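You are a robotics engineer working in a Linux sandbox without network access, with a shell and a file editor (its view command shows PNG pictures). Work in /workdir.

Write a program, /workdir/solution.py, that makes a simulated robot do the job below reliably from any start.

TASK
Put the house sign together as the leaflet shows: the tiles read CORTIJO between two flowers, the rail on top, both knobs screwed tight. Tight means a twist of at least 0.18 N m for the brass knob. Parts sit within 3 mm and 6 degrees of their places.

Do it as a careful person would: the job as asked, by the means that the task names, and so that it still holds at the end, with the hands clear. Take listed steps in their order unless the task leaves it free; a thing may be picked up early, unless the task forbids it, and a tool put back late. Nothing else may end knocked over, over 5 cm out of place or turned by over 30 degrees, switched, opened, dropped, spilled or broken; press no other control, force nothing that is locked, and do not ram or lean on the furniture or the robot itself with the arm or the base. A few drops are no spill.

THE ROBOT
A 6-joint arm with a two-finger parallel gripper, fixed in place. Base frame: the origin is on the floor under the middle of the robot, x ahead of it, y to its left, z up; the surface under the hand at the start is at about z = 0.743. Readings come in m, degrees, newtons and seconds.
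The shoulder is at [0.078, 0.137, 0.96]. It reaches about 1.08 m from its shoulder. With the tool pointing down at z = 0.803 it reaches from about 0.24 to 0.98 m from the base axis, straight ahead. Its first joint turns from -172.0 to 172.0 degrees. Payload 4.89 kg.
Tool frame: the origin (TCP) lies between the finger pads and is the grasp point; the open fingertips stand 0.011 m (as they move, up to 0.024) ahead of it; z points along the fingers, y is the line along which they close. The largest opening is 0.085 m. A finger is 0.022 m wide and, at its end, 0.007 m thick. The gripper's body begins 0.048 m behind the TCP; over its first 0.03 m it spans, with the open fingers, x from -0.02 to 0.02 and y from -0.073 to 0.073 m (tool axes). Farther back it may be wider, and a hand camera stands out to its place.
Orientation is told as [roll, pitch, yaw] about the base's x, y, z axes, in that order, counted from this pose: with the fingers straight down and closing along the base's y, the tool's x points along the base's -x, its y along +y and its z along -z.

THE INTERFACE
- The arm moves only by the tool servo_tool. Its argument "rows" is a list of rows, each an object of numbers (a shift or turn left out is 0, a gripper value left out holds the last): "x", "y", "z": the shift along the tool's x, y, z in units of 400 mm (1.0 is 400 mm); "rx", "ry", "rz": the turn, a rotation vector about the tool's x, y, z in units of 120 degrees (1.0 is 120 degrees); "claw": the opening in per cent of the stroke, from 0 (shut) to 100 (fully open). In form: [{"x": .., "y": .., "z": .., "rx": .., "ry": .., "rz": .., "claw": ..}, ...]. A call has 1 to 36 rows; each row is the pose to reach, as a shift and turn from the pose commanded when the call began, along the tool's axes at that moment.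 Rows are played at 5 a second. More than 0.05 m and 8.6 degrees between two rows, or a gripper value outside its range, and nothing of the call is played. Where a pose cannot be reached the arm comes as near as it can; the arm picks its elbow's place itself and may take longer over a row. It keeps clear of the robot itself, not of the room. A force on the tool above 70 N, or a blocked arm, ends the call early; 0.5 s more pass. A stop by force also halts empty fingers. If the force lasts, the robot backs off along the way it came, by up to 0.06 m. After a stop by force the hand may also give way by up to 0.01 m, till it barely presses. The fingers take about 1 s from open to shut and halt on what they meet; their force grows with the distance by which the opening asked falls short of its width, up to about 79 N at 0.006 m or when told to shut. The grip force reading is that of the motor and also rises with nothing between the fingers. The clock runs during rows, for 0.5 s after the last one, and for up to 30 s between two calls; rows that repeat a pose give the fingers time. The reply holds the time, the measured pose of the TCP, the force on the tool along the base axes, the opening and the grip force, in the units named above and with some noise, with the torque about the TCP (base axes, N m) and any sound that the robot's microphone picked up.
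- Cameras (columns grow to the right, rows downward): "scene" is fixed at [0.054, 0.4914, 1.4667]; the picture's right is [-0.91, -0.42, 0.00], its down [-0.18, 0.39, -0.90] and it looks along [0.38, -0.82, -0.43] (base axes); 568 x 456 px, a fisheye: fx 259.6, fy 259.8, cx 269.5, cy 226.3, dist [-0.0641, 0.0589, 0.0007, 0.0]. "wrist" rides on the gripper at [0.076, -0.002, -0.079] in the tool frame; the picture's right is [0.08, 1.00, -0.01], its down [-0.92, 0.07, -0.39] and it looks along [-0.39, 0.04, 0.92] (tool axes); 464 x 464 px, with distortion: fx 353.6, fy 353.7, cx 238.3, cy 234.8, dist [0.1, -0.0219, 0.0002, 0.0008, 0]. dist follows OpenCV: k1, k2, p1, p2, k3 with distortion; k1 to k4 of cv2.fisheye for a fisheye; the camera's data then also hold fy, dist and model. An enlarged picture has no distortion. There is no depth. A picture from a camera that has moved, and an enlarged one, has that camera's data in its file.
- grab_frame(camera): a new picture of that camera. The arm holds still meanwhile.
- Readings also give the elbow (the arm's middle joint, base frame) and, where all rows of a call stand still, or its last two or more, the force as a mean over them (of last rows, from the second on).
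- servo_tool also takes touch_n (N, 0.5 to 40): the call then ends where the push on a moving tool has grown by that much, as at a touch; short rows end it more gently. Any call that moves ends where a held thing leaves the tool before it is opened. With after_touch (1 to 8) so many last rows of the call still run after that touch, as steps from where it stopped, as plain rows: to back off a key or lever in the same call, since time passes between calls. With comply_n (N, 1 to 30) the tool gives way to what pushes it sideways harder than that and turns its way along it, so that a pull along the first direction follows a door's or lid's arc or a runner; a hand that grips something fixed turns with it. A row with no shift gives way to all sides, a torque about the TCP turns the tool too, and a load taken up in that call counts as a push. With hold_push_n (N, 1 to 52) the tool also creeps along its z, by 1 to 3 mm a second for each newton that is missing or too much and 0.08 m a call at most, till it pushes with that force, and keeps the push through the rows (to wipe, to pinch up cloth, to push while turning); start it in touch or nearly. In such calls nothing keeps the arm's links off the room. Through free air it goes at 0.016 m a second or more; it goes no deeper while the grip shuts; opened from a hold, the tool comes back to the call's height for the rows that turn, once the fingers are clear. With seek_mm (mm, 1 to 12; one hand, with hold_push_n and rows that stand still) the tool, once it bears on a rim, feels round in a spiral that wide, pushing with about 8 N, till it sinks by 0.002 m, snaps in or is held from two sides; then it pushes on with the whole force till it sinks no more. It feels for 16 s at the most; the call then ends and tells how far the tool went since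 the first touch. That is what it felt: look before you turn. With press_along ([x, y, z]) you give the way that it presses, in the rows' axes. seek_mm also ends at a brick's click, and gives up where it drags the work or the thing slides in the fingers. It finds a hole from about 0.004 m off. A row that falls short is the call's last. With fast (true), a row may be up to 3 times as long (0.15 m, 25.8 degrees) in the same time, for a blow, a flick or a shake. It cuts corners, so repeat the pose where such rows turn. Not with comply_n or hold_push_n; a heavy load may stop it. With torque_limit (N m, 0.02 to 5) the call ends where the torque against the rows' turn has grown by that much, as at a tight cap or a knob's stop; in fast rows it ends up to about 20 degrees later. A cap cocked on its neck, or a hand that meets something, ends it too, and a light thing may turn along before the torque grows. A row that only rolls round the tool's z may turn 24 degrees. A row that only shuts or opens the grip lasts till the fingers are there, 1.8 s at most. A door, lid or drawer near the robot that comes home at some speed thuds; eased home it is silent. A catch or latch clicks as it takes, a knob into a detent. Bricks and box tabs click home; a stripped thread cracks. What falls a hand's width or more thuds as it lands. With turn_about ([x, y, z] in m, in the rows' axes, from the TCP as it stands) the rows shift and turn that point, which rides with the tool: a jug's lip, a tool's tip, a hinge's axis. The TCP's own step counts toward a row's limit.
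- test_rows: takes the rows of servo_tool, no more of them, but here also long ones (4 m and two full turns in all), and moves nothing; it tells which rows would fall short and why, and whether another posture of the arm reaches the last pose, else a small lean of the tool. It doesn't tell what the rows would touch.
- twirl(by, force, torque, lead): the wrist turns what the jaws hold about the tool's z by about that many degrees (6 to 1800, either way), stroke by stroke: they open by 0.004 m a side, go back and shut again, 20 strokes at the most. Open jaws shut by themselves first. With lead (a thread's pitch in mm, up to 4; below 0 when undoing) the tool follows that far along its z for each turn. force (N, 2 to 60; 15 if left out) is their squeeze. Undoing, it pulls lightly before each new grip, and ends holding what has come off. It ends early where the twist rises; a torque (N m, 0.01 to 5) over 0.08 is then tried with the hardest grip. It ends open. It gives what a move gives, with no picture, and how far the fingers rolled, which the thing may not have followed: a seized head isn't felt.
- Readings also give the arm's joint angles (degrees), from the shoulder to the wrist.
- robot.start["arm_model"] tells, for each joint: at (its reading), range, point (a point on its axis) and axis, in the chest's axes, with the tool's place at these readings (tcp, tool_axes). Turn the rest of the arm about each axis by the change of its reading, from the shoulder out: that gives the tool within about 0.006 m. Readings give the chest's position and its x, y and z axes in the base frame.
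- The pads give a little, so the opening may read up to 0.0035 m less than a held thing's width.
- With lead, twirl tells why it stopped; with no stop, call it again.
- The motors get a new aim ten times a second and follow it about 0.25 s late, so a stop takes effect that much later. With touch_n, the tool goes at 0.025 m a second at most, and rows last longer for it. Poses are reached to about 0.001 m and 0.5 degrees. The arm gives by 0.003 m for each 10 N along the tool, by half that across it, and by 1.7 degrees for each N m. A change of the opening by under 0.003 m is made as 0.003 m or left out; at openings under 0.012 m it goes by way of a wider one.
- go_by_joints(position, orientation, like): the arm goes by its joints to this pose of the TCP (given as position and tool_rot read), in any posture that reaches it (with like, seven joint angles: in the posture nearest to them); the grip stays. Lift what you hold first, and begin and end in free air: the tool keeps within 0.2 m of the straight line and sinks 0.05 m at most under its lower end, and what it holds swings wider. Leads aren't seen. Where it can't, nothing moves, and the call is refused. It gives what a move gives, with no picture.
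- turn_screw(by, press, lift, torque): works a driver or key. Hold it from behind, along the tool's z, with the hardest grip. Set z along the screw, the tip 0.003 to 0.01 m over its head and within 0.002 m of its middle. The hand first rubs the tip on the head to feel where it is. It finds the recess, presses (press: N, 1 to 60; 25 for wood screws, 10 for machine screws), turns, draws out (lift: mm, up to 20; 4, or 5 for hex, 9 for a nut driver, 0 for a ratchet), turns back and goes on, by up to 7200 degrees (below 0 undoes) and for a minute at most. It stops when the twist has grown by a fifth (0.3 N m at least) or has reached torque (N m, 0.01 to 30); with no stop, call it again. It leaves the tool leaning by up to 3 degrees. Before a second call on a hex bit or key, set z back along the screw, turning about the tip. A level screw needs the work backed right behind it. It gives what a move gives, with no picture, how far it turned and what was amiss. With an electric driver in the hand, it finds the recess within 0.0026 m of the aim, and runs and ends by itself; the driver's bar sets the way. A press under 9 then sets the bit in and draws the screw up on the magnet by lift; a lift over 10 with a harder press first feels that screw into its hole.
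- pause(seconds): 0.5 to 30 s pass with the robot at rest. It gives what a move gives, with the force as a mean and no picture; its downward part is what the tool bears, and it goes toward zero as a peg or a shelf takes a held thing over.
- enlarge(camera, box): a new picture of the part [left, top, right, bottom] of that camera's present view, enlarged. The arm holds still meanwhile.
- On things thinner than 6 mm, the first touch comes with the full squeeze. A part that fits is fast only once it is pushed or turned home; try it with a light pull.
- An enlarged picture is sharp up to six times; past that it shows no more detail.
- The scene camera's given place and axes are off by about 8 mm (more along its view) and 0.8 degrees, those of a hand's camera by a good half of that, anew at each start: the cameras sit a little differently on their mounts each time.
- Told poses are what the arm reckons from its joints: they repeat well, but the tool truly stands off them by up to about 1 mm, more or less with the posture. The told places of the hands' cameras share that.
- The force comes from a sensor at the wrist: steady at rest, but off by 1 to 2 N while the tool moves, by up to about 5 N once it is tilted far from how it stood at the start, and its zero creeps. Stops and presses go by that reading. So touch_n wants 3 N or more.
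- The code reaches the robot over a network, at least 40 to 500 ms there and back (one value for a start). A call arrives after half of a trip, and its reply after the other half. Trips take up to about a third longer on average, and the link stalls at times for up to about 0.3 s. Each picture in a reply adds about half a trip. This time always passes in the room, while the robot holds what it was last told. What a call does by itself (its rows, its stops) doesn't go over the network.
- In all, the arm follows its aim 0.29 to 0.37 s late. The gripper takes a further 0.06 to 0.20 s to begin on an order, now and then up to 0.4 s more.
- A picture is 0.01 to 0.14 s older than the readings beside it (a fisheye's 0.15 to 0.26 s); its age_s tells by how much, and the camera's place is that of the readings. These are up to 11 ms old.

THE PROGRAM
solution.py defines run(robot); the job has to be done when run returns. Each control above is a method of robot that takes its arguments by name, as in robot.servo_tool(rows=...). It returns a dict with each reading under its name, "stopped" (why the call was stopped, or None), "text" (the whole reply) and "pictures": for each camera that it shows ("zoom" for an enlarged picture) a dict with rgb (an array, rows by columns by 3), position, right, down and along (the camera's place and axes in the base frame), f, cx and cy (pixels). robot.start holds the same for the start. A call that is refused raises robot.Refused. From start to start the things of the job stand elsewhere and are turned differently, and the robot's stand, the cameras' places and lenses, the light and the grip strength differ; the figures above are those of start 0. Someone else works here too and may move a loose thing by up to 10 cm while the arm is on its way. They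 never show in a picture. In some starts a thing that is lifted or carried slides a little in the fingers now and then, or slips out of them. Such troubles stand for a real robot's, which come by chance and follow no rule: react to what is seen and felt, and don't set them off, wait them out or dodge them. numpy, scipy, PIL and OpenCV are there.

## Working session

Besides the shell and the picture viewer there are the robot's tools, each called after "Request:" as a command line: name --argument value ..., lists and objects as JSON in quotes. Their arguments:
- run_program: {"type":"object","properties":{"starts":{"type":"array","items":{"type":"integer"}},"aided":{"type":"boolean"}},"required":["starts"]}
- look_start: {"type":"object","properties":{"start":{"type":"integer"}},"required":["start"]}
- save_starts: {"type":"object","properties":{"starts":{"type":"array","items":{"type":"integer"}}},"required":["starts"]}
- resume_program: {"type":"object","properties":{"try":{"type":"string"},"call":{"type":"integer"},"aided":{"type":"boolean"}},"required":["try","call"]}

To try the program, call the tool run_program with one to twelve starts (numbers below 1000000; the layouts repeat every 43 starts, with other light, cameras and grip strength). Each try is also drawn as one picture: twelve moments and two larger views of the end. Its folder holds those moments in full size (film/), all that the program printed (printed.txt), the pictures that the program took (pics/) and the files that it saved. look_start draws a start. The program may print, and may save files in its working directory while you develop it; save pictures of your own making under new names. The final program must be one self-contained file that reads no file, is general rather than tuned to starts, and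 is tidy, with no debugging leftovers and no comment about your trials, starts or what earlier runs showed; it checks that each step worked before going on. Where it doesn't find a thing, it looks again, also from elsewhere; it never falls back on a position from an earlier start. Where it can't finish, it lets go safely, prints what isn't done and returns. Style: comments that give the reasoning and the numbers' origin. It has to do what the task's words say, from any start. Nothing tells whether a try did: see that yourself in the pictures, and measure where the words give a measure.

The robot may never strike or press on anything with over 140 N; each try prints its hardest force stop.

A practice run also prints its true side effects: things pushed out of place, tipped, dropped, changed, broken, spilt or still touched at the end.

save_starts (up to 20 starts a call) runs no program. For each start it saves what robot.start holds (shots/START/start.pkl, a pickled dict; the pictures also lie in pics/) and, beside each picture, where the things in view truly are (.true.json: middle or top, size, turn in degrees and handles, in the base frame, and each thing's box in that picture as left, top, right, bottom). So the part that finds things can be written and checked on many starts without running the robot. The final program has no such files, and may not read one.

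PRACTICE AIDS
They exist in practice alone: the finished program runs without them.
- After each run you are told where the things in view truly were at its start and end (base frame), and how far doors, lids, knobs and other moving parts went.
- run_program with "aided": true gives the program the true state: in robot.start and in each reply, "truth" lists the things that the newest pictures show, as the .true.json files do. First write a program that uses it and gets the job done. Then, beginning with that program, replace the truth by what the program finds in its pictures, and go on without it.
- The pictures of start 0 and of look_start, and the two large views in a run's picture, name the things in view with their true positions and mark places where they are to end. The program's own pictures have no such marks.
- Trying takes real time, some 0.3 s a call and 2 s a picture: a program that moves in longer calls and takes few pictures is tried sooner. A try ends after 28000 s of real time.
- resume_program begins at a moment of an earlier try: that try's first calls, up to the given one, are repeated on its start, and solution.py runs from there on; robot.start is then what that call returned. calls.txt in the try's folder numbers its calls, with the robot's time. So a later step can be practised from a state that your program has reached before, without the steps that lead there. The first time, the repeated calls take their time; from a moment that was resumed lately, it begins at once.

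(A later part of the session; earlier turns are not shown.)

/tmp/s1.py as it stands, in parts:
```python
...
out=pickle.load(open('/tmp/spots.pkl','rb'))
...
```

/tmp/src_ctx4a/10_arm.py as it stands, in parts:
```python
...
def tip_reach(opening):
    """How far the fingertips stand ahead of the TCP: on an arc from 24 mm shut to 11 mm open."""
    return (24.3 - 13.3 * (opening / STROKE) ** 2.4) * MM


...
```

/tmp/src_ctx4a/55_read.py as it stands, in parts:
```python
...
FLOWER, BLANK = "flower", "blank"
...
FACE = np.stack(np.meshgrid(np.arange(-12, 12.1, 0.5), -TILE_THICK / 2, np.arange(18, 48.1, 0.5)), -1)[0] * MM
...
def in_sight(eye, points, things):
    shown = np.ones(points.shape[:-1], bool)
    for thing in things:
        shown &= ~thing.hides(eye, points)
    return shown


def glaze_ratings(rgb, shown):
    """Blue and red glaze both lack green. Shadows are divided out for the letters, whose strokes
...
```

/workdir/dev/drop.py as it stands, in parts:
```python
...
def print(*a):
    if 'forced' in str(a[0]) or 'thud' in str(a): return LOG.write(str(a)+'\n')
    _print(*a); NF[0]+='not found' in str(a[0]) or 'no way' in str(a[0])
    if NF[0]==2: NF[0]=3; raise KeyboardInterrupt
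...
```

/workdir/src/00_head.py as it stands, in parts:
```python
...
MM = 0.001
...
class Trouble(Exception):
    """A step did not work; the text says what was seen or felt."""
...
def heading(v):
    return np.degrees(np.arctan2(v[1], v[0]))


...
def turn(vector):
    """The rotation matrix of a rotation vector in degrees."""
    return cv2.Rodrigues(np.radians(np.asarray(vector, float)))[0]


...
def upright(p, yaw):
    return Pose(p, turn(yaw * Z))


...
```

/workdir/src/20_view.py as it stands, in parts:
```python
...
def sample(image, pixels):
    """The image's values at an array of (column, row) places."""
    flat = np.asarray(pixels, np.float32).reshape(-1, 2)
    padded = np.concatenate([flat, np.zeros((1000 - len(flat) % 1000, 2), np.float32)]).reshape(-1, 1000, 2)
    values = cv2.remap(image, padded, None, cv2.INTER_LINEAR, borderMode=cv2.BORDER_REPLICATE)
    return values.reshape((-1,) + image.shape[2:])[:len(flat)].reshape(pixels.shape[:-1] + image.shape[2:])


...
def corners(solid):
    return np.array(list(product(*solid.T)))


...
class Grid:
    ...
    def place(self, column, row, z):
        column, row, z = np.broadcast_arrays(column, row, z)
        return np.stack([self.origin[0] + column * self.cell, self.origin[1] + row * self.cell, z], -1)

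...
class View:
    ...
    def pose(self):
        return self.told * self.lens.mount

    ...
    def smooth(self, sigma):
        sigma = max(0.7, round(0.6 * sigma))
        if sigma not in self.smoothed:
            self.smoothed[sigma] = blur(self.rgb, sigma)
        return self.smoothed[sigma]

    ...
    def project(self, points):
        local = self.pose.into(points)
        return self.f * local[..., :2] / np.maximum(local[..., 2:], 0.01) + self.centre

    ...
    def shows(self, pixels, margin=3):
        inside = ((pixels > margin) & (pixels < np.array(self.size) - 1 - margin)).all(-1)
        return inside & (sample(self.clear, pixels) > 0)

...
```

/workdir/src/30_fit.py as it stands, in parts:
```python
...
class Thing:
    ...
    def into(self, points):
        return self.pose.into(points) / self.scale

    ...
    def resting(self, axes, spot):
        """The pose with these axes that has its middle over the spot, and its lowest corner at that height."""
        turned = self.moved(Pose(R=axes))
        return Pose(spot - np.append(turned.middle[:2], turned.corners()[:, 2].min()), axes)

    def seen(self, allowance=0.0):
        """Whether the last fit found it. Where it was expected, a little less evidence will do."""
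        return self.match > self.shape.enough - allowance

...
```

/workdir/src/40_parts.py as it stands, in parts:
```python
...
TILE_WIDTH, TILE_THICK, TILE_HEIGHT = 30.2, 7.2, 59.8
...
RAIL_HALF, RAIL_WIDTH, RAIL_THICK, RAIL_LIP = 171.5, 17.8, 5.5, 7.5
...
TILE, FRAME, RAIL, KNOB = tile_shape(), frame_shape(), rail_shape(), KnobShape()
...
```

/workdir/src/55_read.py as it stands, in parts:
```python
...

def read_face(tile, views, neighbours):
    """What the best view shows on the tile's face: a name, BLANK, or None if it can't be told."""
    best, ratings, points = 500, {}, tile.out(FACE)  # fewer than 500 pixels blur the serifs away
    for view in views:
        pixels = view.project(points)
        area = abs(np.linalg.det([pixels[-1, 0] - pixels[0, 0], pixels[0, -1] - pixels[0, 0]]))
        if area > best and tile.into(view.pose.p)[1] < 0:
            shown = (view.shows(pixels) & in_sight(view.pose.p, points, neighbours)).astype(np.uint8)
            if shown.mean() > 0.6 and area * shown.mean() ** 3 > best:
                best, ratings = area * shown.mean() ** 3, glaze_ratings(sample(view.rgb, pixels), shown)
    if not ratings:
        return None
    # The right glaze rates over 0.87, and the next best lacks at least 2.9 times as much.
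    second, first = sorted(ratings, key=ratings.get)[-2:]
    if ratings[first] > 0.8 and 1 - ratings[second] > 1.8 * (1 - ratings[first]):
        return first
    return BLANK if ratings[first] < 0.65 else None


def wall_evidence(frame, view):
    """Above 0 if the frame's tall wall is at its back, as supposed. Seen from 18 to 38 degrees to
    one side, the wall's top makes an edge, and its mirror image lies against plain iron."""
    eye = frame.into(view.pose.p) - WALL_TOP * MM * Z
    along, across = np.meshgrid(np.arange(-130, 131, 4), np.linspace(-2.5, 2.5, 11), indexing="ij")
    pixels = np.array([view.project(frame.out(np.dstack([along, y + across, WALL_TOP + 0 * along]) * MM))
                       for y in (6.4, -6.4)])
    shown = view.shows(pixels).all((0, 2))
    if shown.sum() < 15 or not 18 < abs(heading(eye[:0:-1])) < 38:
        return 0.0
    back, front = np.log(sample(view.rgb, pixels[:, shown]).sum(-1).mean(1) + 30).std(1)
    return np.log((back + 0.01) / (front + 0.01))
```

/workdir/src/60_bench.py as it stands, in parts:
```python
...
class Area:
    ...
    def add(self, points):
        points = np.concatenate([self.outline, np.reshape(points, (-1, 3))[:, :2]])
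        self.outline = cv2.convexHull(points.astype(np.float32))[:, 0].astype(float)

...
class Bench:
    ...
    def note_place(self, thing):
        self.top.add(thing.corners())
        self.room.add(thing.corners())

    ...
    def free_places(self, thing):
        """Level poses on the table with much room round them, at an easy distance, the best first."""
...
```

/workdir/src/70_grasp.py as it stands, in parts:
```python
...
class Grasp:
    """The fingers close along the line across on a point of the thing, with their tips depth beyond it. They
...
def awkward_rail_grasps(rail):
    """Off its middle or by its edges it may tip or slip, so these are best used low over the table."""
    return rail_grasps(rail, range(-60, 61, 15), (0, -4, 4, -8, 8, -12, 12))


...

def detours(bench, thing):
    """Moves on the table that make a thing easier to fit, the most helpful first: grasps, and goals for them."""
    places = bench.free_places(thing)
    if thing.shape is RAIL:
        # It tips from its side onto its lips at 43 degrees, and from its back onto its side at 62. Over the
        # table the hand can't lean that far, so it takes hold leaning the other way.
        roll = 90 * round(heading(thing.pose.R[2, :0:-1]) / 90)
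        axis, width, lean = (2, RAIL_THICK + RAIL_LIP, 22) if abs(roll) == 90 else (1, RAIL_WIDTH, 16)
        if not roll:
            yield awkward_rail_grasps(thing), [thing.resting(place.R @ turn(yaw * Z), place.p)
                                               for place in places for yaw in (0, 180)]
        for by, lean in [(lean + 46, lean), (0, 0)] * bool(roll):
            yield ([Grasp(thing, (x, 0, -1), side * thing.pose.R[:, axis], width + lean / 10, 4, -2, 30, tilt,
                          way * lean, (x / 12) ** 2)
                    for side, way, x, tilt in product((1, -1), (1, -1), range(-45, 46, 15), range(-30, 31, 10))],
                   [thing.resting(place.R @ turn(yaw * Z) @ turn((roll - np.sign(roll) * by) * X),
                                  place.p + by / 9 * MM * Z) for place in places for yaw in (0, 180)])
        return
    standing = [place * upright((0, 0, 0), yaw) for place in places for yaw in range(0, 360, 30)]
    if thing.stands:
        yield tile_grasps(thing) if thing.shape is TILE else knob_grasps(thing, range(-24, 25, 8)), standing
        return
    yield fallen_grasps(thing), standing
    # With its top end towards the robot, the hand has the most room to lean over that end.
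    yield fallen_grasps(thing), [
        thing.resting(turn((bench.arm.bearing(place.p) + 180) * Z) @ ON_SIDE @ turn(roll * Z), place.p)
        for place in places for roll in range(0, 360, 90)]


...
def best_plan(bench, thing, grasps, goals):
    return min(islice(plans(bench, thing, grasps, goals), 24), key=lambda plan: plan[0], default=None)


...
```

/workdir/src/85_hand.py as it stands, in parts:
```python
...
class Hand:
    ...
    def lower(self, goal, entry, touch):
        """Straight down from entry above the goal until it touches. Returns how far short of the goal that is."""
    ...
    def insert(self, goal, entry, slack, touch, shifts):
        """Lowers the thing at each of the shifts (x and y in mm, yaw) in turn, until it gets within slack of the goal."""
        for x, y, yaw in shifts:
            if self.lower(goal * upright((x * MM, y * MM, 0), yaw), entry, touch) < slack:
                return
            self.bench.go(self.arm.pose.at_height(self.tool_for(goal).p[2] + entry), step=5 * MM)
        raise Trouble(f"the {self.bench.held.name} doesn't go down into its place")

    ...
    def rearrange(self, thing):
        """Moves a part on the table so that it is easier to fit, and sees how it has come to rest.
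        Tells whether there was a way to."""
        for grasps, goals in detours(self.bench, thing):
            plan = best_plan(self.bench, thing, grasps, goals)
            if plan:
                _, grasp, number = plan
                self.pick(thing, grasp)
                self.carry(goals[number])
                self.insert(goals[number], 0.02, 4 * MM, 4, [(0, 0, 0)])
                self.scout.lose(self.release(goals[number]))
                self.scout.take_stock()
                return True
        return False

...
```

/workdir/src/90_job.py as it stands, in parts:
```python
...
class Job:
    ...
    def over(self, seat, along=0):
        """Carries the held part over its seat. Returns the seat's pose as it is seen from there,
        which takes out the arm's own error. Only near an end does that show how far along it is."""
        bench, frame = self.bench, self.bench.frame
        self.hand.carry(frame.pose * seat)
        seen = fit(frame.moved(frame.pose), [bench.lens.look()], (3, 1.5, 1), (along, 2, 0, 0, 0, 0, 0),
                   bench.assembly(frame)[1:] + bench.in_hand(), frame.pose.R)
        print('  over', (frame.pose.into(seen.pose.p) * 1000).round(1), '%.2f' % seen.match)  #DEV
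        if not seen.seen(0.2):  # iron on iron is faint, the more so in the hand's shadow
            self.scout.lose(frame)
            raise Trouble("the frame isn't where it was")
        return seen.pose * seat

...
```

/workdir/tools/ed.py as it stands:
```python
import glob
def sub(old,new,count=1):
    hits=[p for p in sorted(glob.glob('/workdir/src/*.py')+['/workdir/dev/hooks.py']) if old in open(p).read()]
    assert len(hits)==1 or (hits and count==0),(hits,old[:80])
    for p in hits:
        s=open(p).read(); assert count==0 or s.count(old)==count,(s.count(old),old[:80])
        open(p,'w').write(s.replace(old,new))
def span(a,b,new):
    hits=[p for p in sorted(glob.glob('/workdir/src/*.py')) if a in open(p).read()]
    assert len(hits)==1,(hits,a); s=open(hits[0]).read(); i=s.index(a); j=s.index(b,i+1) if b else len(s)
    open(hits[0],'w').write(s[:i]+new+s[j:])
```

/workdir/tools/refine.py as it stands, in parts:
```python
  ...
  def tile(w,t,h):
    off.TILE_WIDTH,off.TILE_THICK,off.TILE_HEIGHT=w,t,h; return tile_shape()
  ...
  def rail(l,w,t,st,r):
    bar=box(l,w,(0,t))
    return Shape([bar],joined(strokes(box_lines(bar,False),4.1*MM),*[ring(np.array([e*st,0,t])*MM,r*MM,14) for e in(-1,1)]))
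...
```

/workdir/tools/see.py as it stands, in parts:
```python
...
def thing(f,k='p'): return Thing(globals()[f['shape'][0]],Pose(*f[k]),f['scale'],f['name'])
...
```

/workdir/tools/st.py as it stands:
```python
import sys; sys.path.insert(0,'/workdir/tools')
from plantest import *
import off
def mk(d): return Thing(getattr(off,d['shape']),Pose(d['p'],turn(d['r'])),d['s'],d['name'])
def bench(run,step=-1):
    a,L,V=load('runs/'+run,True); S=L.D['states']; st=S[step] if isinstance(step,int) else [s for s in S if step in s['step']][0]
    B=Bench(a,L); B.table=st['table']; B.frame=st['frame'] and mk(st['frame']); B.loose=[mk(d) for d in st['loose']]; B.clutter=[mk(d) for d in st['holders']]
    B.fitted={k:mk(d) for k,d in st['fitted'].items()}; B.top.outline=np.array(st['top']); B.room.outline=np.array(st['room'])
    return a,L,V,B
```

View /tmp/a.png

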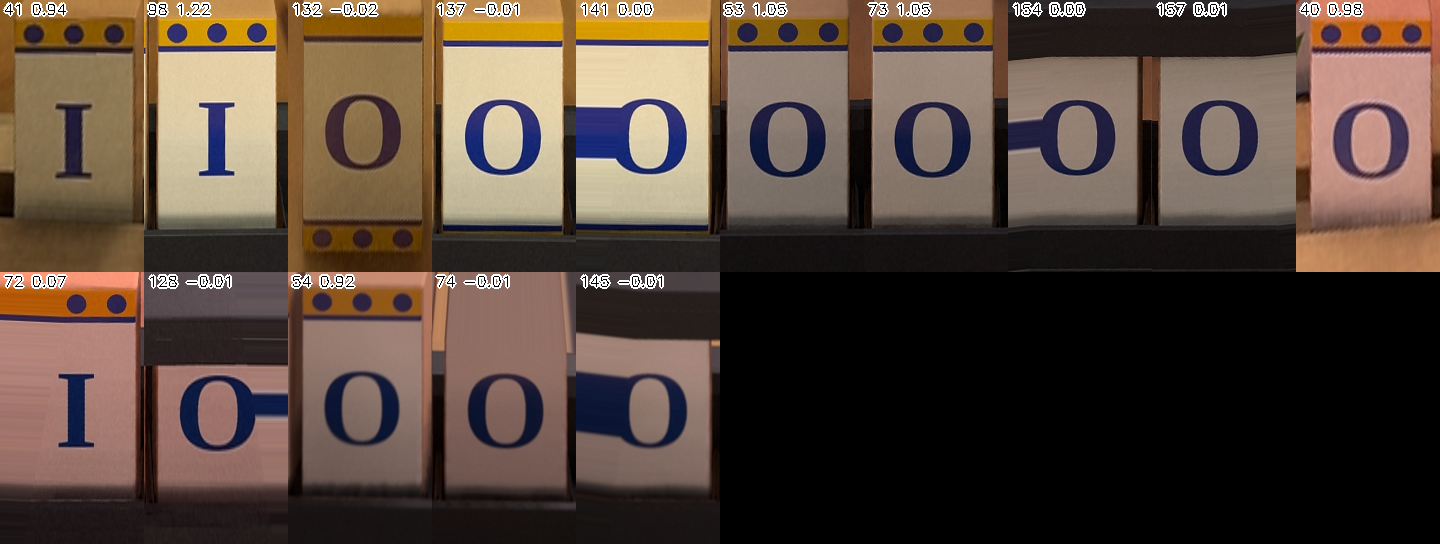

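```bash
cd /workdir && cat > /tmp/e.py <<'EOF'
import sys; sys.path.insert(0,'tools')
from ed import *
span('def read_face(','def wall_evidence','''def lacks_dots(tile, view, neighbours):
    """O and I read the same upside down, but only a tile's top border has three blue dots, 10 mm apart.
    They have under 0.7 of the red that the yellow between them has."""
    x, z = np.meshgrid(np.arange(-10, 11, 5), np.linspace(53.5, 58.5, 11))
    points = tile.out(np.dstack([x, 0 * x - TILE_THICK / 2, z]) * MM)
    pixels = view.project(points)
    if not (view.shows(pixels) & in_sight(view.pose.p, points, neighbours)).all():
        return False
    red = sample(view.smooth(1), pixels)[..., 0]
    return (red[:, ::2].max(1) > 0.85 * red[:, 1::2].min(1)).all()


def read_face(tile, views, neighbours):
    """What the best view shows on the tile's face: a name, BLANK, or None if it can't be told."""
    best, most, points = None, 500, tile.out(FACE)  # fewer than 500 pixels blur the serifs away
    for view in views:
        pixels = view.project(points)
        area = abs(np.linalg.det([pixels[-1, 0] - pixels[0, 0], pixels[0, -1] - pixels[0, 0]]))
        if area > most and tile.into(view.pose.p)[1] < 0:
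            shown = (view.shows(pixels) & in_sight(view.pose.p, points, neighbours)).astype(np.uint8)
            if shown.mean() > 0.6 and area * shown.mean() ** 3 > most:
                best, most, ratings = view, area * shown.mean() ** 3, glaze_ratings(sample(view.rgb, pixels), shown)
    if not best:
        return None
    # The right glaze rates over 0.87, and the next best lacks at least 2.9 times as much.
    second, first = sorted(ratings, key=ratings.get)[-2:]
    if ratings[first] > 0.8 and 1 - ratings[second] > 1.8 * (1 - ratings[first]):
        return None if first in "OI" and lacks_dots(tile, best, neighbours) else first
    return BLANK if ratings[first] < 0.65 else None


''')
sub('''        self.top.add(thing.corners())
''','''        self.top.add(thing.middle if thing.shape is RAIL else thing.corners())  # the rail's ends may overhang
''')
sub('''seen.seen(0.2):  # iron on iron is faint, the more so in the hand's shadow''','''seen.seen(0.08):  # iron on iron is faint, the more so in the hand's shadow''')
sub('''            if self.lower(goal * upright((x * MM, y * MM, 0), yaw), entry, touch) < slack:
                return
''','''            short = self.lower(goal * upright((x * MM, y * MM, 0), yaw), entry, touch)
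            if short < slack:
                return
''')
EOF
python /tmp/e.py; grep -h "  lower" runs/02[578]_*/log.txt | awk '{print}' | grep None | cut -c1-100 | head -30; grep -h "  lower" runs/02[578]_*/log.txt | wc -l;  grep -h "  lower" runs/02[578]_*/log.txt | grep -v None | sed 's/\]/ ]/; s/\[/[ /' | awk '{print $5}' | sort -n | head -12 | tr '\n' ' '
```

```text
  lower [ 0.2  0.4 -0.1] None
  lower [ 0.1 -0.3  0.2] None
  lower [0.  0.7 0.1] None
  lower [ 0.2 -0.3 -0.3] None
  lower [ 0.1 -0.1 -0.5] None
  lower [-0.3 -0.4 -0.1] None
  lower [ 0.3 -0.7  0.2] None
  lower [-0.4  0.4  0. ] None
  lower [ 0.9 -0.5 -0.3] None
  lower [ 0.  -0.   0.2] None
  lower [ 0.2  0.5 -0.2] None
  lower [-0.9  0.1 -0.2] None
  lower [-0.5  0.4 -0.3] None
  lower [-0.3  0.3 -0.2] None
  lower [-0.1  0.   0. ] None
  lower [ 0.1 -0.2 -0.3] None
  lower [-0.   0.2 -0.7] None
  lower [-0.1 -0.1 -0.6] None
  lower [-0.7 -0.  -0.1] None
  lower [-0.7 -0.1 -0.3] None
  lower [-0.4 -0.1 -0.3] None
  lower [ 0.1 -0.2  0.5] None
  lower [-0.5 -0.2  0.2] None
  lower [-0.   0.1 -0.3] None
  lower [ 0.3  0.4 -0.7] None
  lower [-0.3  0.7 -0.4] None
  lower [-0.7 -0.2 -0.5] None
  lower [ 0.2 -0.1 -0.2] None
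  lower [-0.6  0.4 -0.5] None
  lower [ 0.   0.1 -0.8] None
298
-4. -1.7 -1.7 -1.6 -1.4 -1.3 -1.3 -1.2 -1. -0.9 -0.8 -0.8 
```

```bash
cd /workdir && grep "  lower" runs/02[0-8]_*/log.txt | sed 's/\]/ ]/; s/\[/[ /' | awk '{print $6, $1}' | sort -n | head -14
```

```text
-4.4 runs/028_start8612/log.txt:
-4. runs/027_start21535/log.txt:
-2.1 runs/024_start24/log.txt:
-1.7 runs/027_start25837/log.txt:
-1.7 runs/027_start47316/log.txt:
-1.6 runs/027_start47316/log.txt:
-1.4 runs/027_start34439/log.txt:
-1.3 runs/027_start12928/log.txt:
-1.3 runs/027_start25837/log.txt:
-1.3 runs/028_start4303/log.txt:
-1.2 runs/027_start34439/log.txt:
-1.1 runs/021_start21/log.txt:
-1.1 runs/022_start29/log.txt:
-1. runs/024_start24/log.txt:
```

```bash
cd /workdir && grep -n -B8 -A6 "lower \[.* -4\. *\]" runs/027_start21535/log.txt | cut -c1-200
```

```text
104-  measure frame [ 0.2 -0.1  0. ] [ 0.    0.   -0.02] m 0.96
105-  picked knob x0 g9 z10 w25 t30 l0 look [-0.   0.5 -0.5] [ 0.29  0.   -0.  ] m 0.88 w -0.2
106-  hold [ 0.   0.  -3.1] [0. 0. 0.] 0.51 0.61 TRUE [-1.5 -0.7  0.5] tilt 3 SLIP
107-  lower [-0.6 -0.3  0.5] stopped in row 12: the force on the tool changed by as much as was asked; the commanded pose now lies on the row's line, as far along as the tool got
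108-  enter 121 knob [0.6473 0.191  0.7356] yaw -0.0 up 1.00 m 0.89 | true brass knob [-0.7 -0. ] yaw 109.0 tilt 0 z 0.736
109-  picked knob x0 g9 z3 w25 t0 l0 look [-0.4 -0.   0. ] [0. 0. 0.] m 0.94 w -0.2
110-  hold [ 1.1 -0.   1.7] [0. 0. 0.] 0.49 0.69 TRUE [-1.2 -0.3  4.2] tilt 0 SLIP
111-  over [-0.1 -0.2  0. ] 0.93
112:  lower [ 0.5  0.5 -4. ] stopped in row 8: the force on the tool changed by as much as was asked; the commanded pose now lies on the row's line, as far along as the tool got
113-  turned 935.8 [0.7975, 0.5099, 0.8468] [-0.1, -0.4, -138.9] F [-3.9, -1.1, 2.5] T [0.19, -0.04, 0.02] w 0.0261 87.5 
114-   [-0.6 -0.4 -4.9] None
115-  pulled 938.1 [0.7973, 0.5102, 0.8468] [0.0, -0.5, -138.7] F [-2.7, -0.2, 0.4] T [0.13, -0.17, 0.0] w 0.0261 86.5 {'stopped in row 4': "the force on the tool changed by as much as was asked; the 
116-   [-0.8 -0.1 -4.9] stopped in row 4: the force on the tool changed by as much as was asked; the commanded pose now lies on the row's line, as far along as the tool got
117-== tightening the knobs call 415 pic 124 t 941.3 real 673
118-  measure frame [1.1 1.  0. ] [0.   0.   0.04] m 0.96
```

```bash
cd /workdir && cat > /tmp/e.py <<'EOF'
import sys; sys.path.insert(0,'tools')
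from ed import *
sub('''            if short < slack:
                return
''','''            if short < -3.5 * MM:
                raise Trouble(f"the {self.bench.held.name} has met nothing")
            if short < slack:
                return
''')
EOF
python /tmp/e.py; cat tools/plantest.py | head -60; cat dev/drop.py; sed -n 108,135p runs/028_start8612/log.txt | cut -c1-190
```

```text
import sys; sys.path.insert(0,'/workdir/tools')
from lay import *
_G=Grasp.__init__
def gi(self,thing,point,yaw,width,gap,depth,lift,tilt=0,lean=0,cost=0.0):
    _G(self,thing,point,yaw,width,gap,depth,lift,tilt,lean,cost); self.d='x%d g%.0f z%.0f t%d l%d'%(point[0],gap,point[2]-depth,tilt,lean); self.tilt=tilt
Grasp.__init__=gi
def world(n):
    a=Arm(FakeRobot(n)); L=Lens(a); B=Bench(a,L); T=layout(n)
    f=[t for t in T if 'frame' in t['name']][0]; s=f['size'][0]/.385; B.frame=from_truth(f,s); B.table=B.frame.pose.p[2]
    az=a.bearing(B.frame.pose.p)
    B.room.add([a.base,a.around(.5,az-20,0),a.around(.72,az-15,0),a.around(.8,az+5,0),a.around(.73,az+30,0)]); B.note_place(B.frame)
    for t in T:
        if t is f or not any(k in t['name'] for k in ('tile','rail','knob')) or 'holder' in t['name']: continue
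        th=from_truth(t,s)
        if th is None:
            th=Thing(KNOB,upright([*t['centre'][:2],B.table],t['yaw'])*Pose(np.array([-16,0,12.4])*MM*s,turn(90*Y)),s,'knob')
        elif th.shape is TILE: B.clutter.append(Thing(HOLDER,th.pose.at_height(B.table),s)); th.pose=th.pose.at_height(B.table+.0055)
        else: th.pose=th.pose.at_height(B.table+(RAIL_LIP*MM*s if th.shape is RAIL else 0))
        B.loose.append(th); B.note_place(th)
    return a,L,B,s
def detour(B,t):
    for i,(grasps,goals) in enumerate(detours(B,t)):
        p=best_plan(B,t,grasps,goals)
        if p: return '%d:%s c%.0f'%(i,p[1].d,p[0])
    return 'NONE'
if __name__=='__main__':
  for n in map(int,sys.argv[1:]):
    a,L,B,s=world(n); o='%2d'%n; t0=time.time()
    if stud_overreach(a,B.frame)>0:
        goals=nearer_places(B,B.frame,stud_overreach); p=best_plan(B,B.frame,frame_grasps(B.frame),goals)
        if p: g=goals[p[2]]; o+=' FRAME %s %.0f t%d'%((B.frame.pose.into(g.p)*1000).round()[:2],wrap(g.yaw-B.frame.pose.yaw),p[1].tilt); B.frame.pose=g
        else: o+=' FRAME NONE %d'%len(goals)
    for k,name in enumerate(SIGN):
        seat=Pose(np.array([(k-4)*PITCH,0,POCKET_FLOOR])*MM*s); c=[t for t in B.loose if t.name==name.lower()]
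        if c:
            t=c[0]; p=best_plan(B,t,tile_grasps(t),[B.frame.pose*seat]); B.loose.remove(t)
            if not p: o+=" | %s NONE %s"%(name,detour(B,t))
            elif p[0]>5.5: o+=' | %s %s c%.0f'%(name[0],p[1].d,p[0])
        B.fitted[k]=Thing(TILE,seat,s)
    t=[t for t in B.loose if t.shape is RAIL][0]; seats=[upright(POST_TOP*MM*s*Z,y) for y in (0,180)]
    if rail_overreach(a,t)>0:
        goals=nearer_places(B,t,rail_overreach); p=best_plan(B,t,awkward_rail_grasps(t),goals)
        if p: g=goals[p[2]]; o+=' | NUDGE %s %.0f %s'%((t.pose.into(g.p)*1000).round()[:2],wrap(g.yaw-t.pose.yaw),p[1].d); t.pose=g
        else: o+=' | NUDGE NONE %d'%len(goals)
    p=best_plan(B,t,rail_grasps(t),[B.frame.pose*q for q in seats]); o+=' | RAIL '+(p[1].d.replace(' g8 z-6','') if p else 'NONE '+detour(B,t)); B.loose.remove(t); B.fitted['rail']=Thing(RAIL,seats[0],s)
    for t in [t for t in B.loose if t.shape is KNOB]:
        if t.stands:
            p=best_plan(B,t,knob_grasps(t),B.free_places(t)[:1]); o+='' if p else ' | K NONE '+detour(B,t)
        else: o+=' | L '+detour(B,t)
    print(o,'%.0fs'%(time.time()-t0),flush=True)

# ---- dev: forced drops and falsified records
_carry=Hand.carry
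SEEN=Counter(); MOVES={}
def dev_rng(arm,k): return np.random.default_rng(int(abs(arm.robot.start['position'][0]*1e4+arm.robot.start['position'][1]*1e4))+k+SEED)
def carry(self,goal):
    name=self.bench.held.name; SEEN[name]+=1; rng=dev_rng(self.arm,SEEN.total())
    if (name,SEEN[name]) in DROPS:
        if name=='rail':
            b,a=self.bench,self.arm; held=b.in_hand()[0]
            opts=[self.tool_for(held.resting(p.R@turn(y*Z)@turn(r*X),p.p+rng.uniform(0.01,0.06)*Z)) for p in b.free_places(held) for y in (0,180) for r in (62,-62)]
            tool=next(t for t in opts if b.crowding(t,self.grasp,None)<3)
            b.travel(tool)
        elif rng.random()<0.5:
            a=self.bench.raised(self.arm.pose); self.bench.go(a)
            path=self.arm.between(a,self.bench.raised(self.tool_for(goal)),0.03,7)
            self.arm.play(path[:1+int(rng.uniform(0.0,0.95)*len(path))])
        else: self.bench.go(self.arm.drawn_in(self.arm.pose.shifted([*rng.uniform(-.004,.004,2),0.08-self.grasp.lift])).turned(rng.uniform(-5,5,3)))
        self.arm.grip(self.arm.opening+0.012); self.arm.grip(0)
        print('  FORCED DROP',name,self.arm.pose.p)
        raise Trouble('forced')
    return _carry(self,goal)
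Hand.carry=carry
def _mv(s,name,step):
    for key,what in MOVES.items():
        if key in name:
            rng=dev_rng(s.arm,len(STATES))
            for t in s.bench.parts():
                if t.name==what: t.pose=t.pose.turned(rng.uniform(-20,20)*Z,t.middle).shifted(rng.uniform(.02,.1)*towards(rng.uniform(90,270))); print('  FORCED MOVE',what)
wrapm(Job,'attempt',before=_mv)
_print=print; NF=[0]
def print(*a):
    if 'forced' in str(a[0]) or 'thud' in str(a): return LOG.write(str(a)+'\n')
    _print(*a); NF[0]+='not found' in str(a[0]) or 'no way' in str(a[0])
    if NF[0]==2: NF[0]=3; raise KeyboardInterrupt
__run=_run
def _run(robot):
    try: __run(robot)
    except KeyboardInterrupt: pass
  picked rail x0 g8 z-6 w18 t0 l0 look [-0.   0.5 -0. ] [0. 0. 0.] m 0.90 w 0.0
  FORCED DROP rail [0.5522 0.2353 0.7964]
('Trouble with the rail: forced.',)
  measure frame [-0.4 -0.3  0. ] [0.   0.   0.04] m 0.91
  enter 162 rail [0.5512 0.2836 0.7438] yaw 98.3 up -1.00 m 0.85 | true top rail [ 0.2 -0.4] yaw 0.0 tilt 180 z 0.739
  measure frame [0.3 0.5 0. ] [0.   0.   0.05] m 0.91
  measure rail [ 0.4  0.5 -0. ] [-0.   -0.   -0.01] m 0.88
  picked rail x0 g4 z1 w18 t0 l0 look [-0.  -0.5  0. ] [0. 0. 0.] m 0.81 w -1.6
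  hold [ 0.  -0.  -2.4] [0.  0.6 0. ] 0.89 0.89 TRUE [-1.3  0.2 -0.8] tilt 180
  lower [ 0.2  0.4 -0.4] stopped in row 13: the force on the tool changed by as much as was asked; the commanded pose now lies on the row's line, as far along as the tool got
  enter 172 rail [0.4486 0.2035 0.7438] yaw 105.0 up -1.00 m 0.83 | true top rail [0.6 1.5] yaw 15.0 tilt 180 z 0.863
  picked rail x0 g4 z1 w19 t0 l-16 look [-0.   0.4 -0. ] [0. 0. 0.] m 0.80 w -2.6
  hold [0.  0.2 0.6] [ 0.  -0.1  0. ] 0.81 0.81 TRUE [ 0.2 -1.7 -0.3] tilt 118
  lower [0.1 2.8 1.9] None
  enter 178 rail [0.3125 0.2254 0.7438] yaw 15.3 up -1.00 m 0.84 | true top rail [-6.5 -2.6] yaw 105.0 tilt 118 z 0.889
Trouble with the rail: the fingers shut to 2.6 mm at the rail.
  measure frame [ 0. -0.  0.] [0.   0.   0.04] m 0.91
  enter 185 rail [0.306  0.2235 0.7438] yaw 15.5 up -1.00 m 0.87 | true top rail [-13.   -4.5] yaw 105.0 tilt 118 z 0.889
  measure frame [-0.5 -0.2  0. ] [ 0.    0.   -0.07] m 0.88
  measure rail [0.2 0.6 0. ] [ 0.   -0.    0.11] m 0.87
  picked rail x0 g4 z1 w19 t0 l-16 look [-0.  -1.2 -0. ] [0. 0. 0.] m 0.83 w -2.6
  hold [-0.  -0.1  0.4] [ 0.  -0.3 -0.1] 0.82 0.83 TRUE [-0.1  0.7 -0.2] tilt 118
  lower [ 0.1 -4.1  1.1] None
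  enter 195 rail [0.2594 0.3414 0.7438] yaw -30.0 up -1.00 m 0.86 | true top rail [0.4 0.4] yaw -120.0 tilt 180 z 0.739
Trouble with the rail: the fingers shut to 1.9 mm at the rail.
  measure frame [ 0.2 -0.2  0. ] [ 0.    0.   -0.05] m 0.89
  enter 216 rail [0.8452 1.0074 0.7618] yaw -72.7 up 0.92 m 0.77 
  enter 218 knob [0.7793 0.0598 0.7384] yaw 0.0 up 1.00 m 0.80 | true brass knob [ 0.3 -0.2] yaw -64.0 tilt 0 z 0.739
```

```bash
cd /workdir && cat > /tmp/t.py <<'EOF'
import sys; sys.path.insert(0,'tools')
from st import *
a,L,V,B=bench('028_start8612','rail')
r=[t for t in B.loose if t.shape is RAIL][0]
r.pose=r.resting(turn(105*Z)@turn(180*X),np.array([0.50,0.22,B.table]))
places=B.free_places(r); roll=180
for lean,extra,rise in ((16,46,7),(24,50,8),(28,46,8),(28,48,8),(26,50,8),(26,50,11),(20,55,14)):
    by=lean+extra; t0=time.time()
    G=[Grasp(r, (x, 0, -1), side * r.pose.R[:, 1], RAIL_WIDTH + lean / 10, 4, -2, 30, tilt, way * lean, (x / 12) ** 2) for side, way, x, tilt in product((1, -1), (1, -1), range(-15, 16, 15), range(-10, 11, 10))]
    goals=[r.resting(place.R @ turn(yaw * Z) @ turn((roll - np.sign(roll) * by) * X), place.p + rise * MM * Z) for place in places for yaw in (0, 180)]
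    p=best_plan(B,r,G,goals)
    if p:
        g=p[1]; tool=r.pose*g.tool; w=g.width
        print(lean,extra,rise,g.d,'%.1f'%p[0],'tips z',[round((tool.out([0,s*w/2,tip_reach(w)])[2]-B.table)*1000,1) for s in(-1,1)])
    else: print(lean,extra,rise,None)
EOF
python /tmp/t.py
```

```text
16 46 7 x0 g4 z1 t0 l-16 30.5 tips z [np.float64(11.0), np.float64(5.7)]
24 50 8 x0 g4 z1 t0 l-24 66.6 tips z [np.float64(15.0), np.float64(6.9)]
28 46 8 x0 g4 z1 t0 l28 89.3 tips z [np.float64(7.6), np.float64(17.2)]
28 48 8 x0 g4 z1 t0 l28 89.5 tips z [np.float64(7.6), np.float64(17.2)]
26 50 8 x0 g4 z1 t0 l26 77.7 tips z [np.float64(7.3), np.float64(16.1)]
26 50 11 x0 g4 z1 t0 l26 77.7 tips z [np.float64(7.3), np.float64(16.1)]
20 55 14 x0 g4 z1 t0 l-20 47.7 tips z [np.float64(12.8), np.float64(6.1)]
```

```bash
cd /workdir && sed -i 's/for lean,extra,rise in .*:/for lean,extra,rise in ((14,62,16),(14,62,20),(14,62,24),(12,63,20),(12,63,24),(14,60,16),(14,60,19),(14,46,7)):/' /tmp/t.py && python /tmp/t.py
```

```text
14 62 16 x0 g4 z1 t0 l-14 26.3 tips z [np.float64(10.7), np.float64(6.1)]
14 62 20 x0 g4 z1 t0 l-14 26.3 tips z [np.float64(10.7), np.float64(6.1)]
14 62 24 x0 g4 z1 t0 l-14 26.3 tips z [np.float64(10.7), np.float64(6.1)]
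12 63 20 x0 g4 z1 t0 l-12 20.7 tips z [np.float64(10.3), np.float64(6.4)]
12 63 24 x0 g4 z1 t0 l-12 20.7 tips z [np.float64(10.3), np.float64(6.4)]
14 60 16 x0 g4 z1 t0 l-14 25.9 tips z [np.float64(10.7), np.float64(6.1)]
14 60 19 x0 g4 z1 t0 l-14 25.8 tips z [np.float64(10.7), np.float64(6.1)]
14 46 7 x0 g4 z1 t0 l-14 23.8 tips z [np.float64(10.7), np.float64(6.1)]
```

```bash
cd /workdir && cat > /tmp/e.py <<'EOF'
import sys; sys.path.insert(0,'tools')
from ed import *
span('def detours(bench, thing):','    standing = [place','''def rail_detours(rail, places):
    """It tips from its side onto its lips at 43 degrees, and from its back onto its side at 66. Over the table
    the hand can't lean that far, so it takes hold leaning the other way, and lets go a little above the table."""
    roll = 90 * round(heading(rail.pose.R[2, :0:-1]) / 90)

    def goals(by, rise):
        return [rail.resting(place.R @ turn(yaw * Z) @ turn((roll - np.sign(roll) * by) * X), place.p + rise * MM * Z)
                for place in places for yaw in (0, 180)]

    def grasps(axis, width, lean):
        return [Grasp(rail, (x, 0, -1), side * rail.pose.R[:, axis], width, 4.5, -2, 30, tilt, way * lean, (x / 12) ** 2)
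                for side, way, x, tilt in product((1, -1), (1, -1), range(-45, 46, 15), range(-30, 31, 10))]

    if not roll:
        yield awkward_rail_grasps(rail), goals(0, 0)
        return
    axis, width, by, rise = (2, RAIL_THICK + RAIL_LIP + 1, 60, 7) if abs(roll) == 90 else (1, RAIL_WIDTH, 76, 16)
    yield grasps(axis, width, 14), goals(by, rise)
    yield grasps(axis, width, 0), goals(0, 0)


def detours(bench, thing):
    """Moves on the table that make a thing easier to fit, the most helpful first: grasps, and goals for them."""
    places = bench.free_places(thing)
    if thing.shape is RAIL:
        yield from rail_detours(thing, places)
        return
''')
sub('''                self.insert(goals[number], 0.02, 4 * MM, 4, [(0, 0, 0)])
''','''                if self.lower(goals[number], 0.02, 4) > 4 * MM:
                    raise Trouble(f"something is under the {thing.name}")
''')
EOF
python /tmp/e.py; (cat dev/drop.py; echo "SEED=2; DROPS={('O',1),('I',1),('rail',1)}") > /tmp/x.py; sed -i 's/tool=next(t for t in opts if b.crowding(t,self.grasp,None)<3)/tool=min(opts,key=lambda t:b.crowding(t,self.grasp,None))/' /tmp/x.py; ./build.sh dev /tmp/x.py; cat src/35_calib.py src/50_find.py
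```

```text
2249 solution.py

# ---------------------------------------------------------------- checking the camera

TOLD_TABLE = 0.743  # good to about 1 cm


def grain(view, grid, z):
    """The fine pattern of the surface at height z, free of exposure and shading."""
    flat, valid = view.flatten(np.log(view.rgb.sum(2) + 30), grid, z)
    return blur(flat, 1.0) - blur(flat, 4.0), valid


def match_patch(first, second, column, row, half, search):
    """Where a patch of the first image lies in the second, and how firmly in each direction."""
    def cut(image, r):
        return image[row - r:row + r + 1, column - r:column + r + 1]

    scores = cv2.matchTemplate(cut(second, half + search), cut(first, half), cv2.TM_CCOEFF_NORMED)
    _, best, _, (u, v) = cv2.minMaxLoc(scores[1:-1, 1:-1])
    k = scores[v:v + 3, u:u + 3].astype(float)
    twist = (k[0, 2] + k[2, 0] - k[0, 0] - k[2, 2]) / 4
    bend, axes = np.linalg.eigh([[2 * best - k[1, 0] - k[1, 2], twist], [twist, 2 * best - k[0, 1] - k[2, 1]]])
    if best < 0.7 or bend[1] < 0.05:
        return None
    slope = np.array([k[1, 2] - k[1, 0], k[2, 1] - k[0, 1]]) / 2
    fine = axes @ np.clip(slope @ axes / np.maximum(bend, 0.01), -1, 1)
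    firmness = np.sqrt(np.clip(bend - 0.02, 0, 0.2) / 0.2)  # a grain line holds only across itself
    return np.array([column + u, row + v]) + 1 - search + fine, firmness[:, None] * axes.T


def match_grain(views, grid, z, half, search):
    """Patches of the table, 24 mm apart, each followed from one view that shows it to the next."""
    layers = [grain(view, grid, z) for view in views]
    images = [np.clip(image, -0.04, 0.04) for image, _ in layers]  # so that things don't outweigh the grain
    reach, matches = half + 3, []
    for row in range(60, grid.count - 60, 24):
        for column in range(60, grid.count - 60, 24):
            showing = [i for i, (_, valid) in enumerate(layers)
                       if valid[row - reach:row + reach + 1:reach, column - reach:column + reach + 1:reach].all()]
            for i, j in zip(showing, showing[1:] + showing[:1]):
                found = i != j and match_patch(images[i], images[j], column, row, half, search)
                if found:
                    matches.append((i, j, views[i].pose.into(grid.place(column, row, z)),
                                    views[j].pose.into(grid.place(*found[0], z)), found[1]))
    if len(matches) < 50:
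        raise Trouble("the views of the table have too little in common to check the camera")
    return [np.array(part) for part in zip(*matches)]


def seen_tcp(views):
    """Where the open fingers put the TCP, in the camera's axes. In the mean of many views they
    alone stay sharp. A finger is 22 mm wide and 6.5 mm thick, 1.5 mm of that being its pad."""
    mean = views[0].repainted(np.mean([view.rgb for view in views], axis=0))
    half, tip = mean.opening / 2 / MM, tip_reach(STROKE) / MM
    lines = [((-11, 0, -20), (-11, 0, 8)), ((11, 1.5, -20), (11, 1.5, 9)), ((11, 6.5, -20), (11, 6.5, 9)),
             ((-8, 0, tip), (8, 0, tip)), ((11, 1.5, tip), (11, 6.5, tip))]
    lines = (np.array(lines) + half * Y) * MM
    shape = Shape([box(1, 1, 1)], strokes([*lines, *(lines * [1, -1, 1])], 1.5 * MM))
    fingers = max((fit(Thing(shape, mean.tool * Pose((x * MM, 0, z * MM)), 1.0), [mean], (9, 5, 3, 1.5, 1),
                       (8, 8, 8, 0, 0, 0, 0)) for x in (-6, 0, 6) for z in (-6, 0, 6)), key=lambda t: t.match)
    if fingers.match < 0.6:
        raise Trouble("the fingers can't be made out in the wrist camera")
    return mean.pose.into(fingers.pose.p)


def calibrate(lens, views, centre):
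    """Finds the camera's error on its mount and the table's height: the fingers must appear where
    they are, and the wood grain of all views must coincide. Returns that height."""
    grid = Grid(centre, 0.5, 1 * MM)
    eyes, axes = np.array([v.told.p for v in views]), np.array([v.told.R for v in views])

    def mount(x):
        return Pose(x[:3] * MM, turn(x[3:6] / 10))  # in mm and tenths of a degree, both off by about 5

    def landing(x, which, directions):
        eye = eyes[which] + axes[which] @ mount(x).p
        ray = np.einsum("nij,nj->ni", axes[which], directions @ mount(x).R.T)
        return (eye + ray * (TOLD_TABLE + x[6] * MM - eye[:, 2:]) / ray[:, 2:])[:, :2]

    def misfit(x, tolerance, tcp, first, second, from_first, from_second, firmness):
        gap = np.einsum("nij,nj->ni", firmness, landing(x, first, from_first) - landing(x, second, from_second))
        gap = np.sign(gap) * tolerance * np.sqrt(np.log1p((gap / MM / tolerance) ** 2))  # spares wrong matches
        return np.concatenate([gap.ravel(), 50 * (lens.bracket * mount(x)).out(tcp) / MM, x[:6] / 10])

    x = np.zeros(7)
    x[:3] = (lens.bracket.into(np.zeros(3)) - seen_tcp(views)) / MM
    # The first search covers 1 cm of table height and a degree of the mount, seen from opposite sides.
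    for half, search, tolerances in ((26, 24, (5, 1.5)), (18, 6, (0.7,)), (14, 3, (0.5,))):
        lens.mount = mount(x)
        data = [seen_tcp(views), *match_grain(views, grid, TOLD_TABLE + x[6] * MM, half, search)]
        for tolerance in tolerances:
            x = least_squares(misfit, x, args=(tolerance, *data), max_nfev=25, ftol=1e-5).x
        if abs(x).max() > 30:
            raise Trouble("the views don't agree with what is told of the camera and the table")
    lens.mount, lens.doubt = mount(x), 1 * MM
    return TOLD_TABLE + x[6] * MM

# ---------------------------------------------------------------- finding the parts

def mosaic(views, grid, z, feature):
    """The mean over the views of a feature of the picture as it would lie at height z.
    Only what is at that height falls on the same cells in all of them."""
    total, count = 0, np.float32(0.01)
    for view in views:
        flat, valid = view.flatten(view.rgb, grid, z)
        total, count = total + feature(flat, view) * valid[..., None], count + valid[..., None]
    return total / count, count


def warmth(rgb):
    return (rgb[..., 0] - rgb[..., 2]) / (rgb[..., 0] + rgb[..., 2] + 20)


def iron_and_wood(flat, view):
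    """Wood of any stain is warm in colour. Iron has less than half as much red, and a tint of 0.2 at the most."""
    pixels = view.rgb[::4, ::4]
    red = np.median(np.append(pixels[warmth(pixels) > 0.15, 0], 128))
    tint = np.ptp(flat, axis=-1) / (flat.max(-1) + flat.min(-1) + 20)
    iron = np.clip((0.7 - flat[..., 0] / red) / 0.2, 0, 1) * np.clip((0.33 - tint) / 0.1, 0, 1)
    return np.dstack([iron, np.clip(warmth(flat) / 0.06 - 1, 0, 1) * (1 - iron)]).astype(np.float32)


def edge_field(flat, view):
    """Edges as vectors at twice the angle of their normals, so that dark to light and light to dark agree."""
    flat = blur(flat, 0.7)
    gx, gy = cv2.Scharr(flat, -1, 1, 0, scale=1 / 32), cv2.Scharr(flat, -1, 0, 1, scale=1 / 32)
    add = np.ones((1, 3))
    cosine, sine = cv2.transform(gx * gx - gy * gy, add), cv2.transform(2 * gx * gy, add)
    square = cv2.magnitude(cosine, sine) + 1e-6
    change = np.sqrt(square) / (blur(cv2.transform(flat, add), 2) / np.sqrt(3) + 40)
    return np.dstack([cosine, sine]) * (change / (change + 0.03) / square)[..., None].astype(np.float32)


def patch_mean(image, size, offset=(0, 0)):
    """For each cell the mean over a rectangle of this size that lies this far from it (in cells)."""
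    mean = cv2.blur(image, tuple(2 * int(v / 2) + 1 for v in size))
    return cv2.warpAffine(mean, np.array([[1.0, 0, -offset[0]], [0, 1, -offset[1]]]), image.shape[::-1])


def summits(score, count):
    rows, columns = np.nonzero((score == cv2.dilate(score, np.ones((9, 9)))) & (score > 0.3 * score.max()))
    order = np.argsort(-score[rows, columns])[:count]
    return zip(columns[order], rows[order])


def best_places(image, grid, z, yaws, rate, count, apart):
    """Rates the image turned to each yaw. Gives the best ratings and poses, none close to a better one."""
    found, middle = [], (grid.count // 2,) * 2
    for yaw in yaws:
        warp = cv2.getRotationMatrix2D(middle, yaw, 1)
        score = rate(cv2.warpAffine(image, warp, image.shape[:2]), yaw)
        found += [(score[row, column], upright(grid.place(*cv2.invertAffineTransform(warp) @ (column, row, 1), z), yaw))
                  for column, row in summits(score, count)]
    best = []
    for score, pose in sorted(found, key=lambda item: -item[0]):
        if len(best) < count and all(norm(pose.p - other.p) > apart for _, other in best):
            best.append((score, pose))
    return best


def dark_bars(views, grid, z, length, width, gap):
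    """Bars of iron with none a gap away. That is wood on one side; on the other it may be the leaflet."""
    length, width, gap = np.array([length, width, gap]) / grid.cell

    def rate(image, yaw):
        iron, wood = cv2.split(image)
        woods, irons = [np.maximum(*[patch_mean(layer, (length, 5), (0, k * (width / 2 + gap))) for k in (-1, 1)])
                        for layer in (wood, iron)]
        ends = [patch_mean(iron, (7, width), (k * (length / 2 + gap), 0)) for k in (-1, 1)]
        return patch_mean(iron, (length, width)) ** 2 * np.sqrt(abs(woods * (1 - irons))) * (1 - 0.15 * sum(ends))

    return best_places(mosaic(views, grid, z, iron_and_wood)[0], grid, z, range(0, 180, 2), rate, 4, 0.04)


def shared_edges(views, grid, z):
    """Thin edges at height z. Few views prove less than many; wood grain runs on evenly and cancels."""
    field, count = mosaic(views, grid, z, edge_field)
    return (field - blur(field, 3)) * count / (count + 1.5)


def rectangles(views, grid, z, length, width, count):
    length, width = length / grid.cell, width / grid.cell

    def rate(field, yaw):
        across = field @ towards(2 * yaw)[:2].astype(np.float32)
        sides = [-patch_mean(across, (length - 3, 1), (0, k * width / 2)) for k in (-1, 1)]
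        ends = [patch_mean(across, (1, width - 2), (k * length / 2, 0)) for k in (-1, 1)]
        return sum(sides) + np.minimum(*sides) + 0.5 * sum(ends)

    return best_places(shared_edges(views, grid, z), grid, z, range(0, 180, 5), rate, count, 9 * MM)


def circles(views, grid, z, radius, count):
    x, y = np.meshgrid(*[np.arange(-15, 16)] * 2)
    rim = np.exp(-0.5 * ((np.hypot(x, y) - radius / grid.cell) / 1.2) ** 2 + 2j * np.arctan2(y, x))
    rim /= abs(rim).sum()

    def rate(field, yaw):
        return cv2.filter2D(field[..., 0], -1, rim.real) + cv2.filter2D(field[..., 1], -1, rim.imag)

    field, seen = mosaic(views, grid, z, edge_field)
    return best_places(field * seen / (seen + 1.5), grid, z, [0], rate, count, 18 * MM)
```

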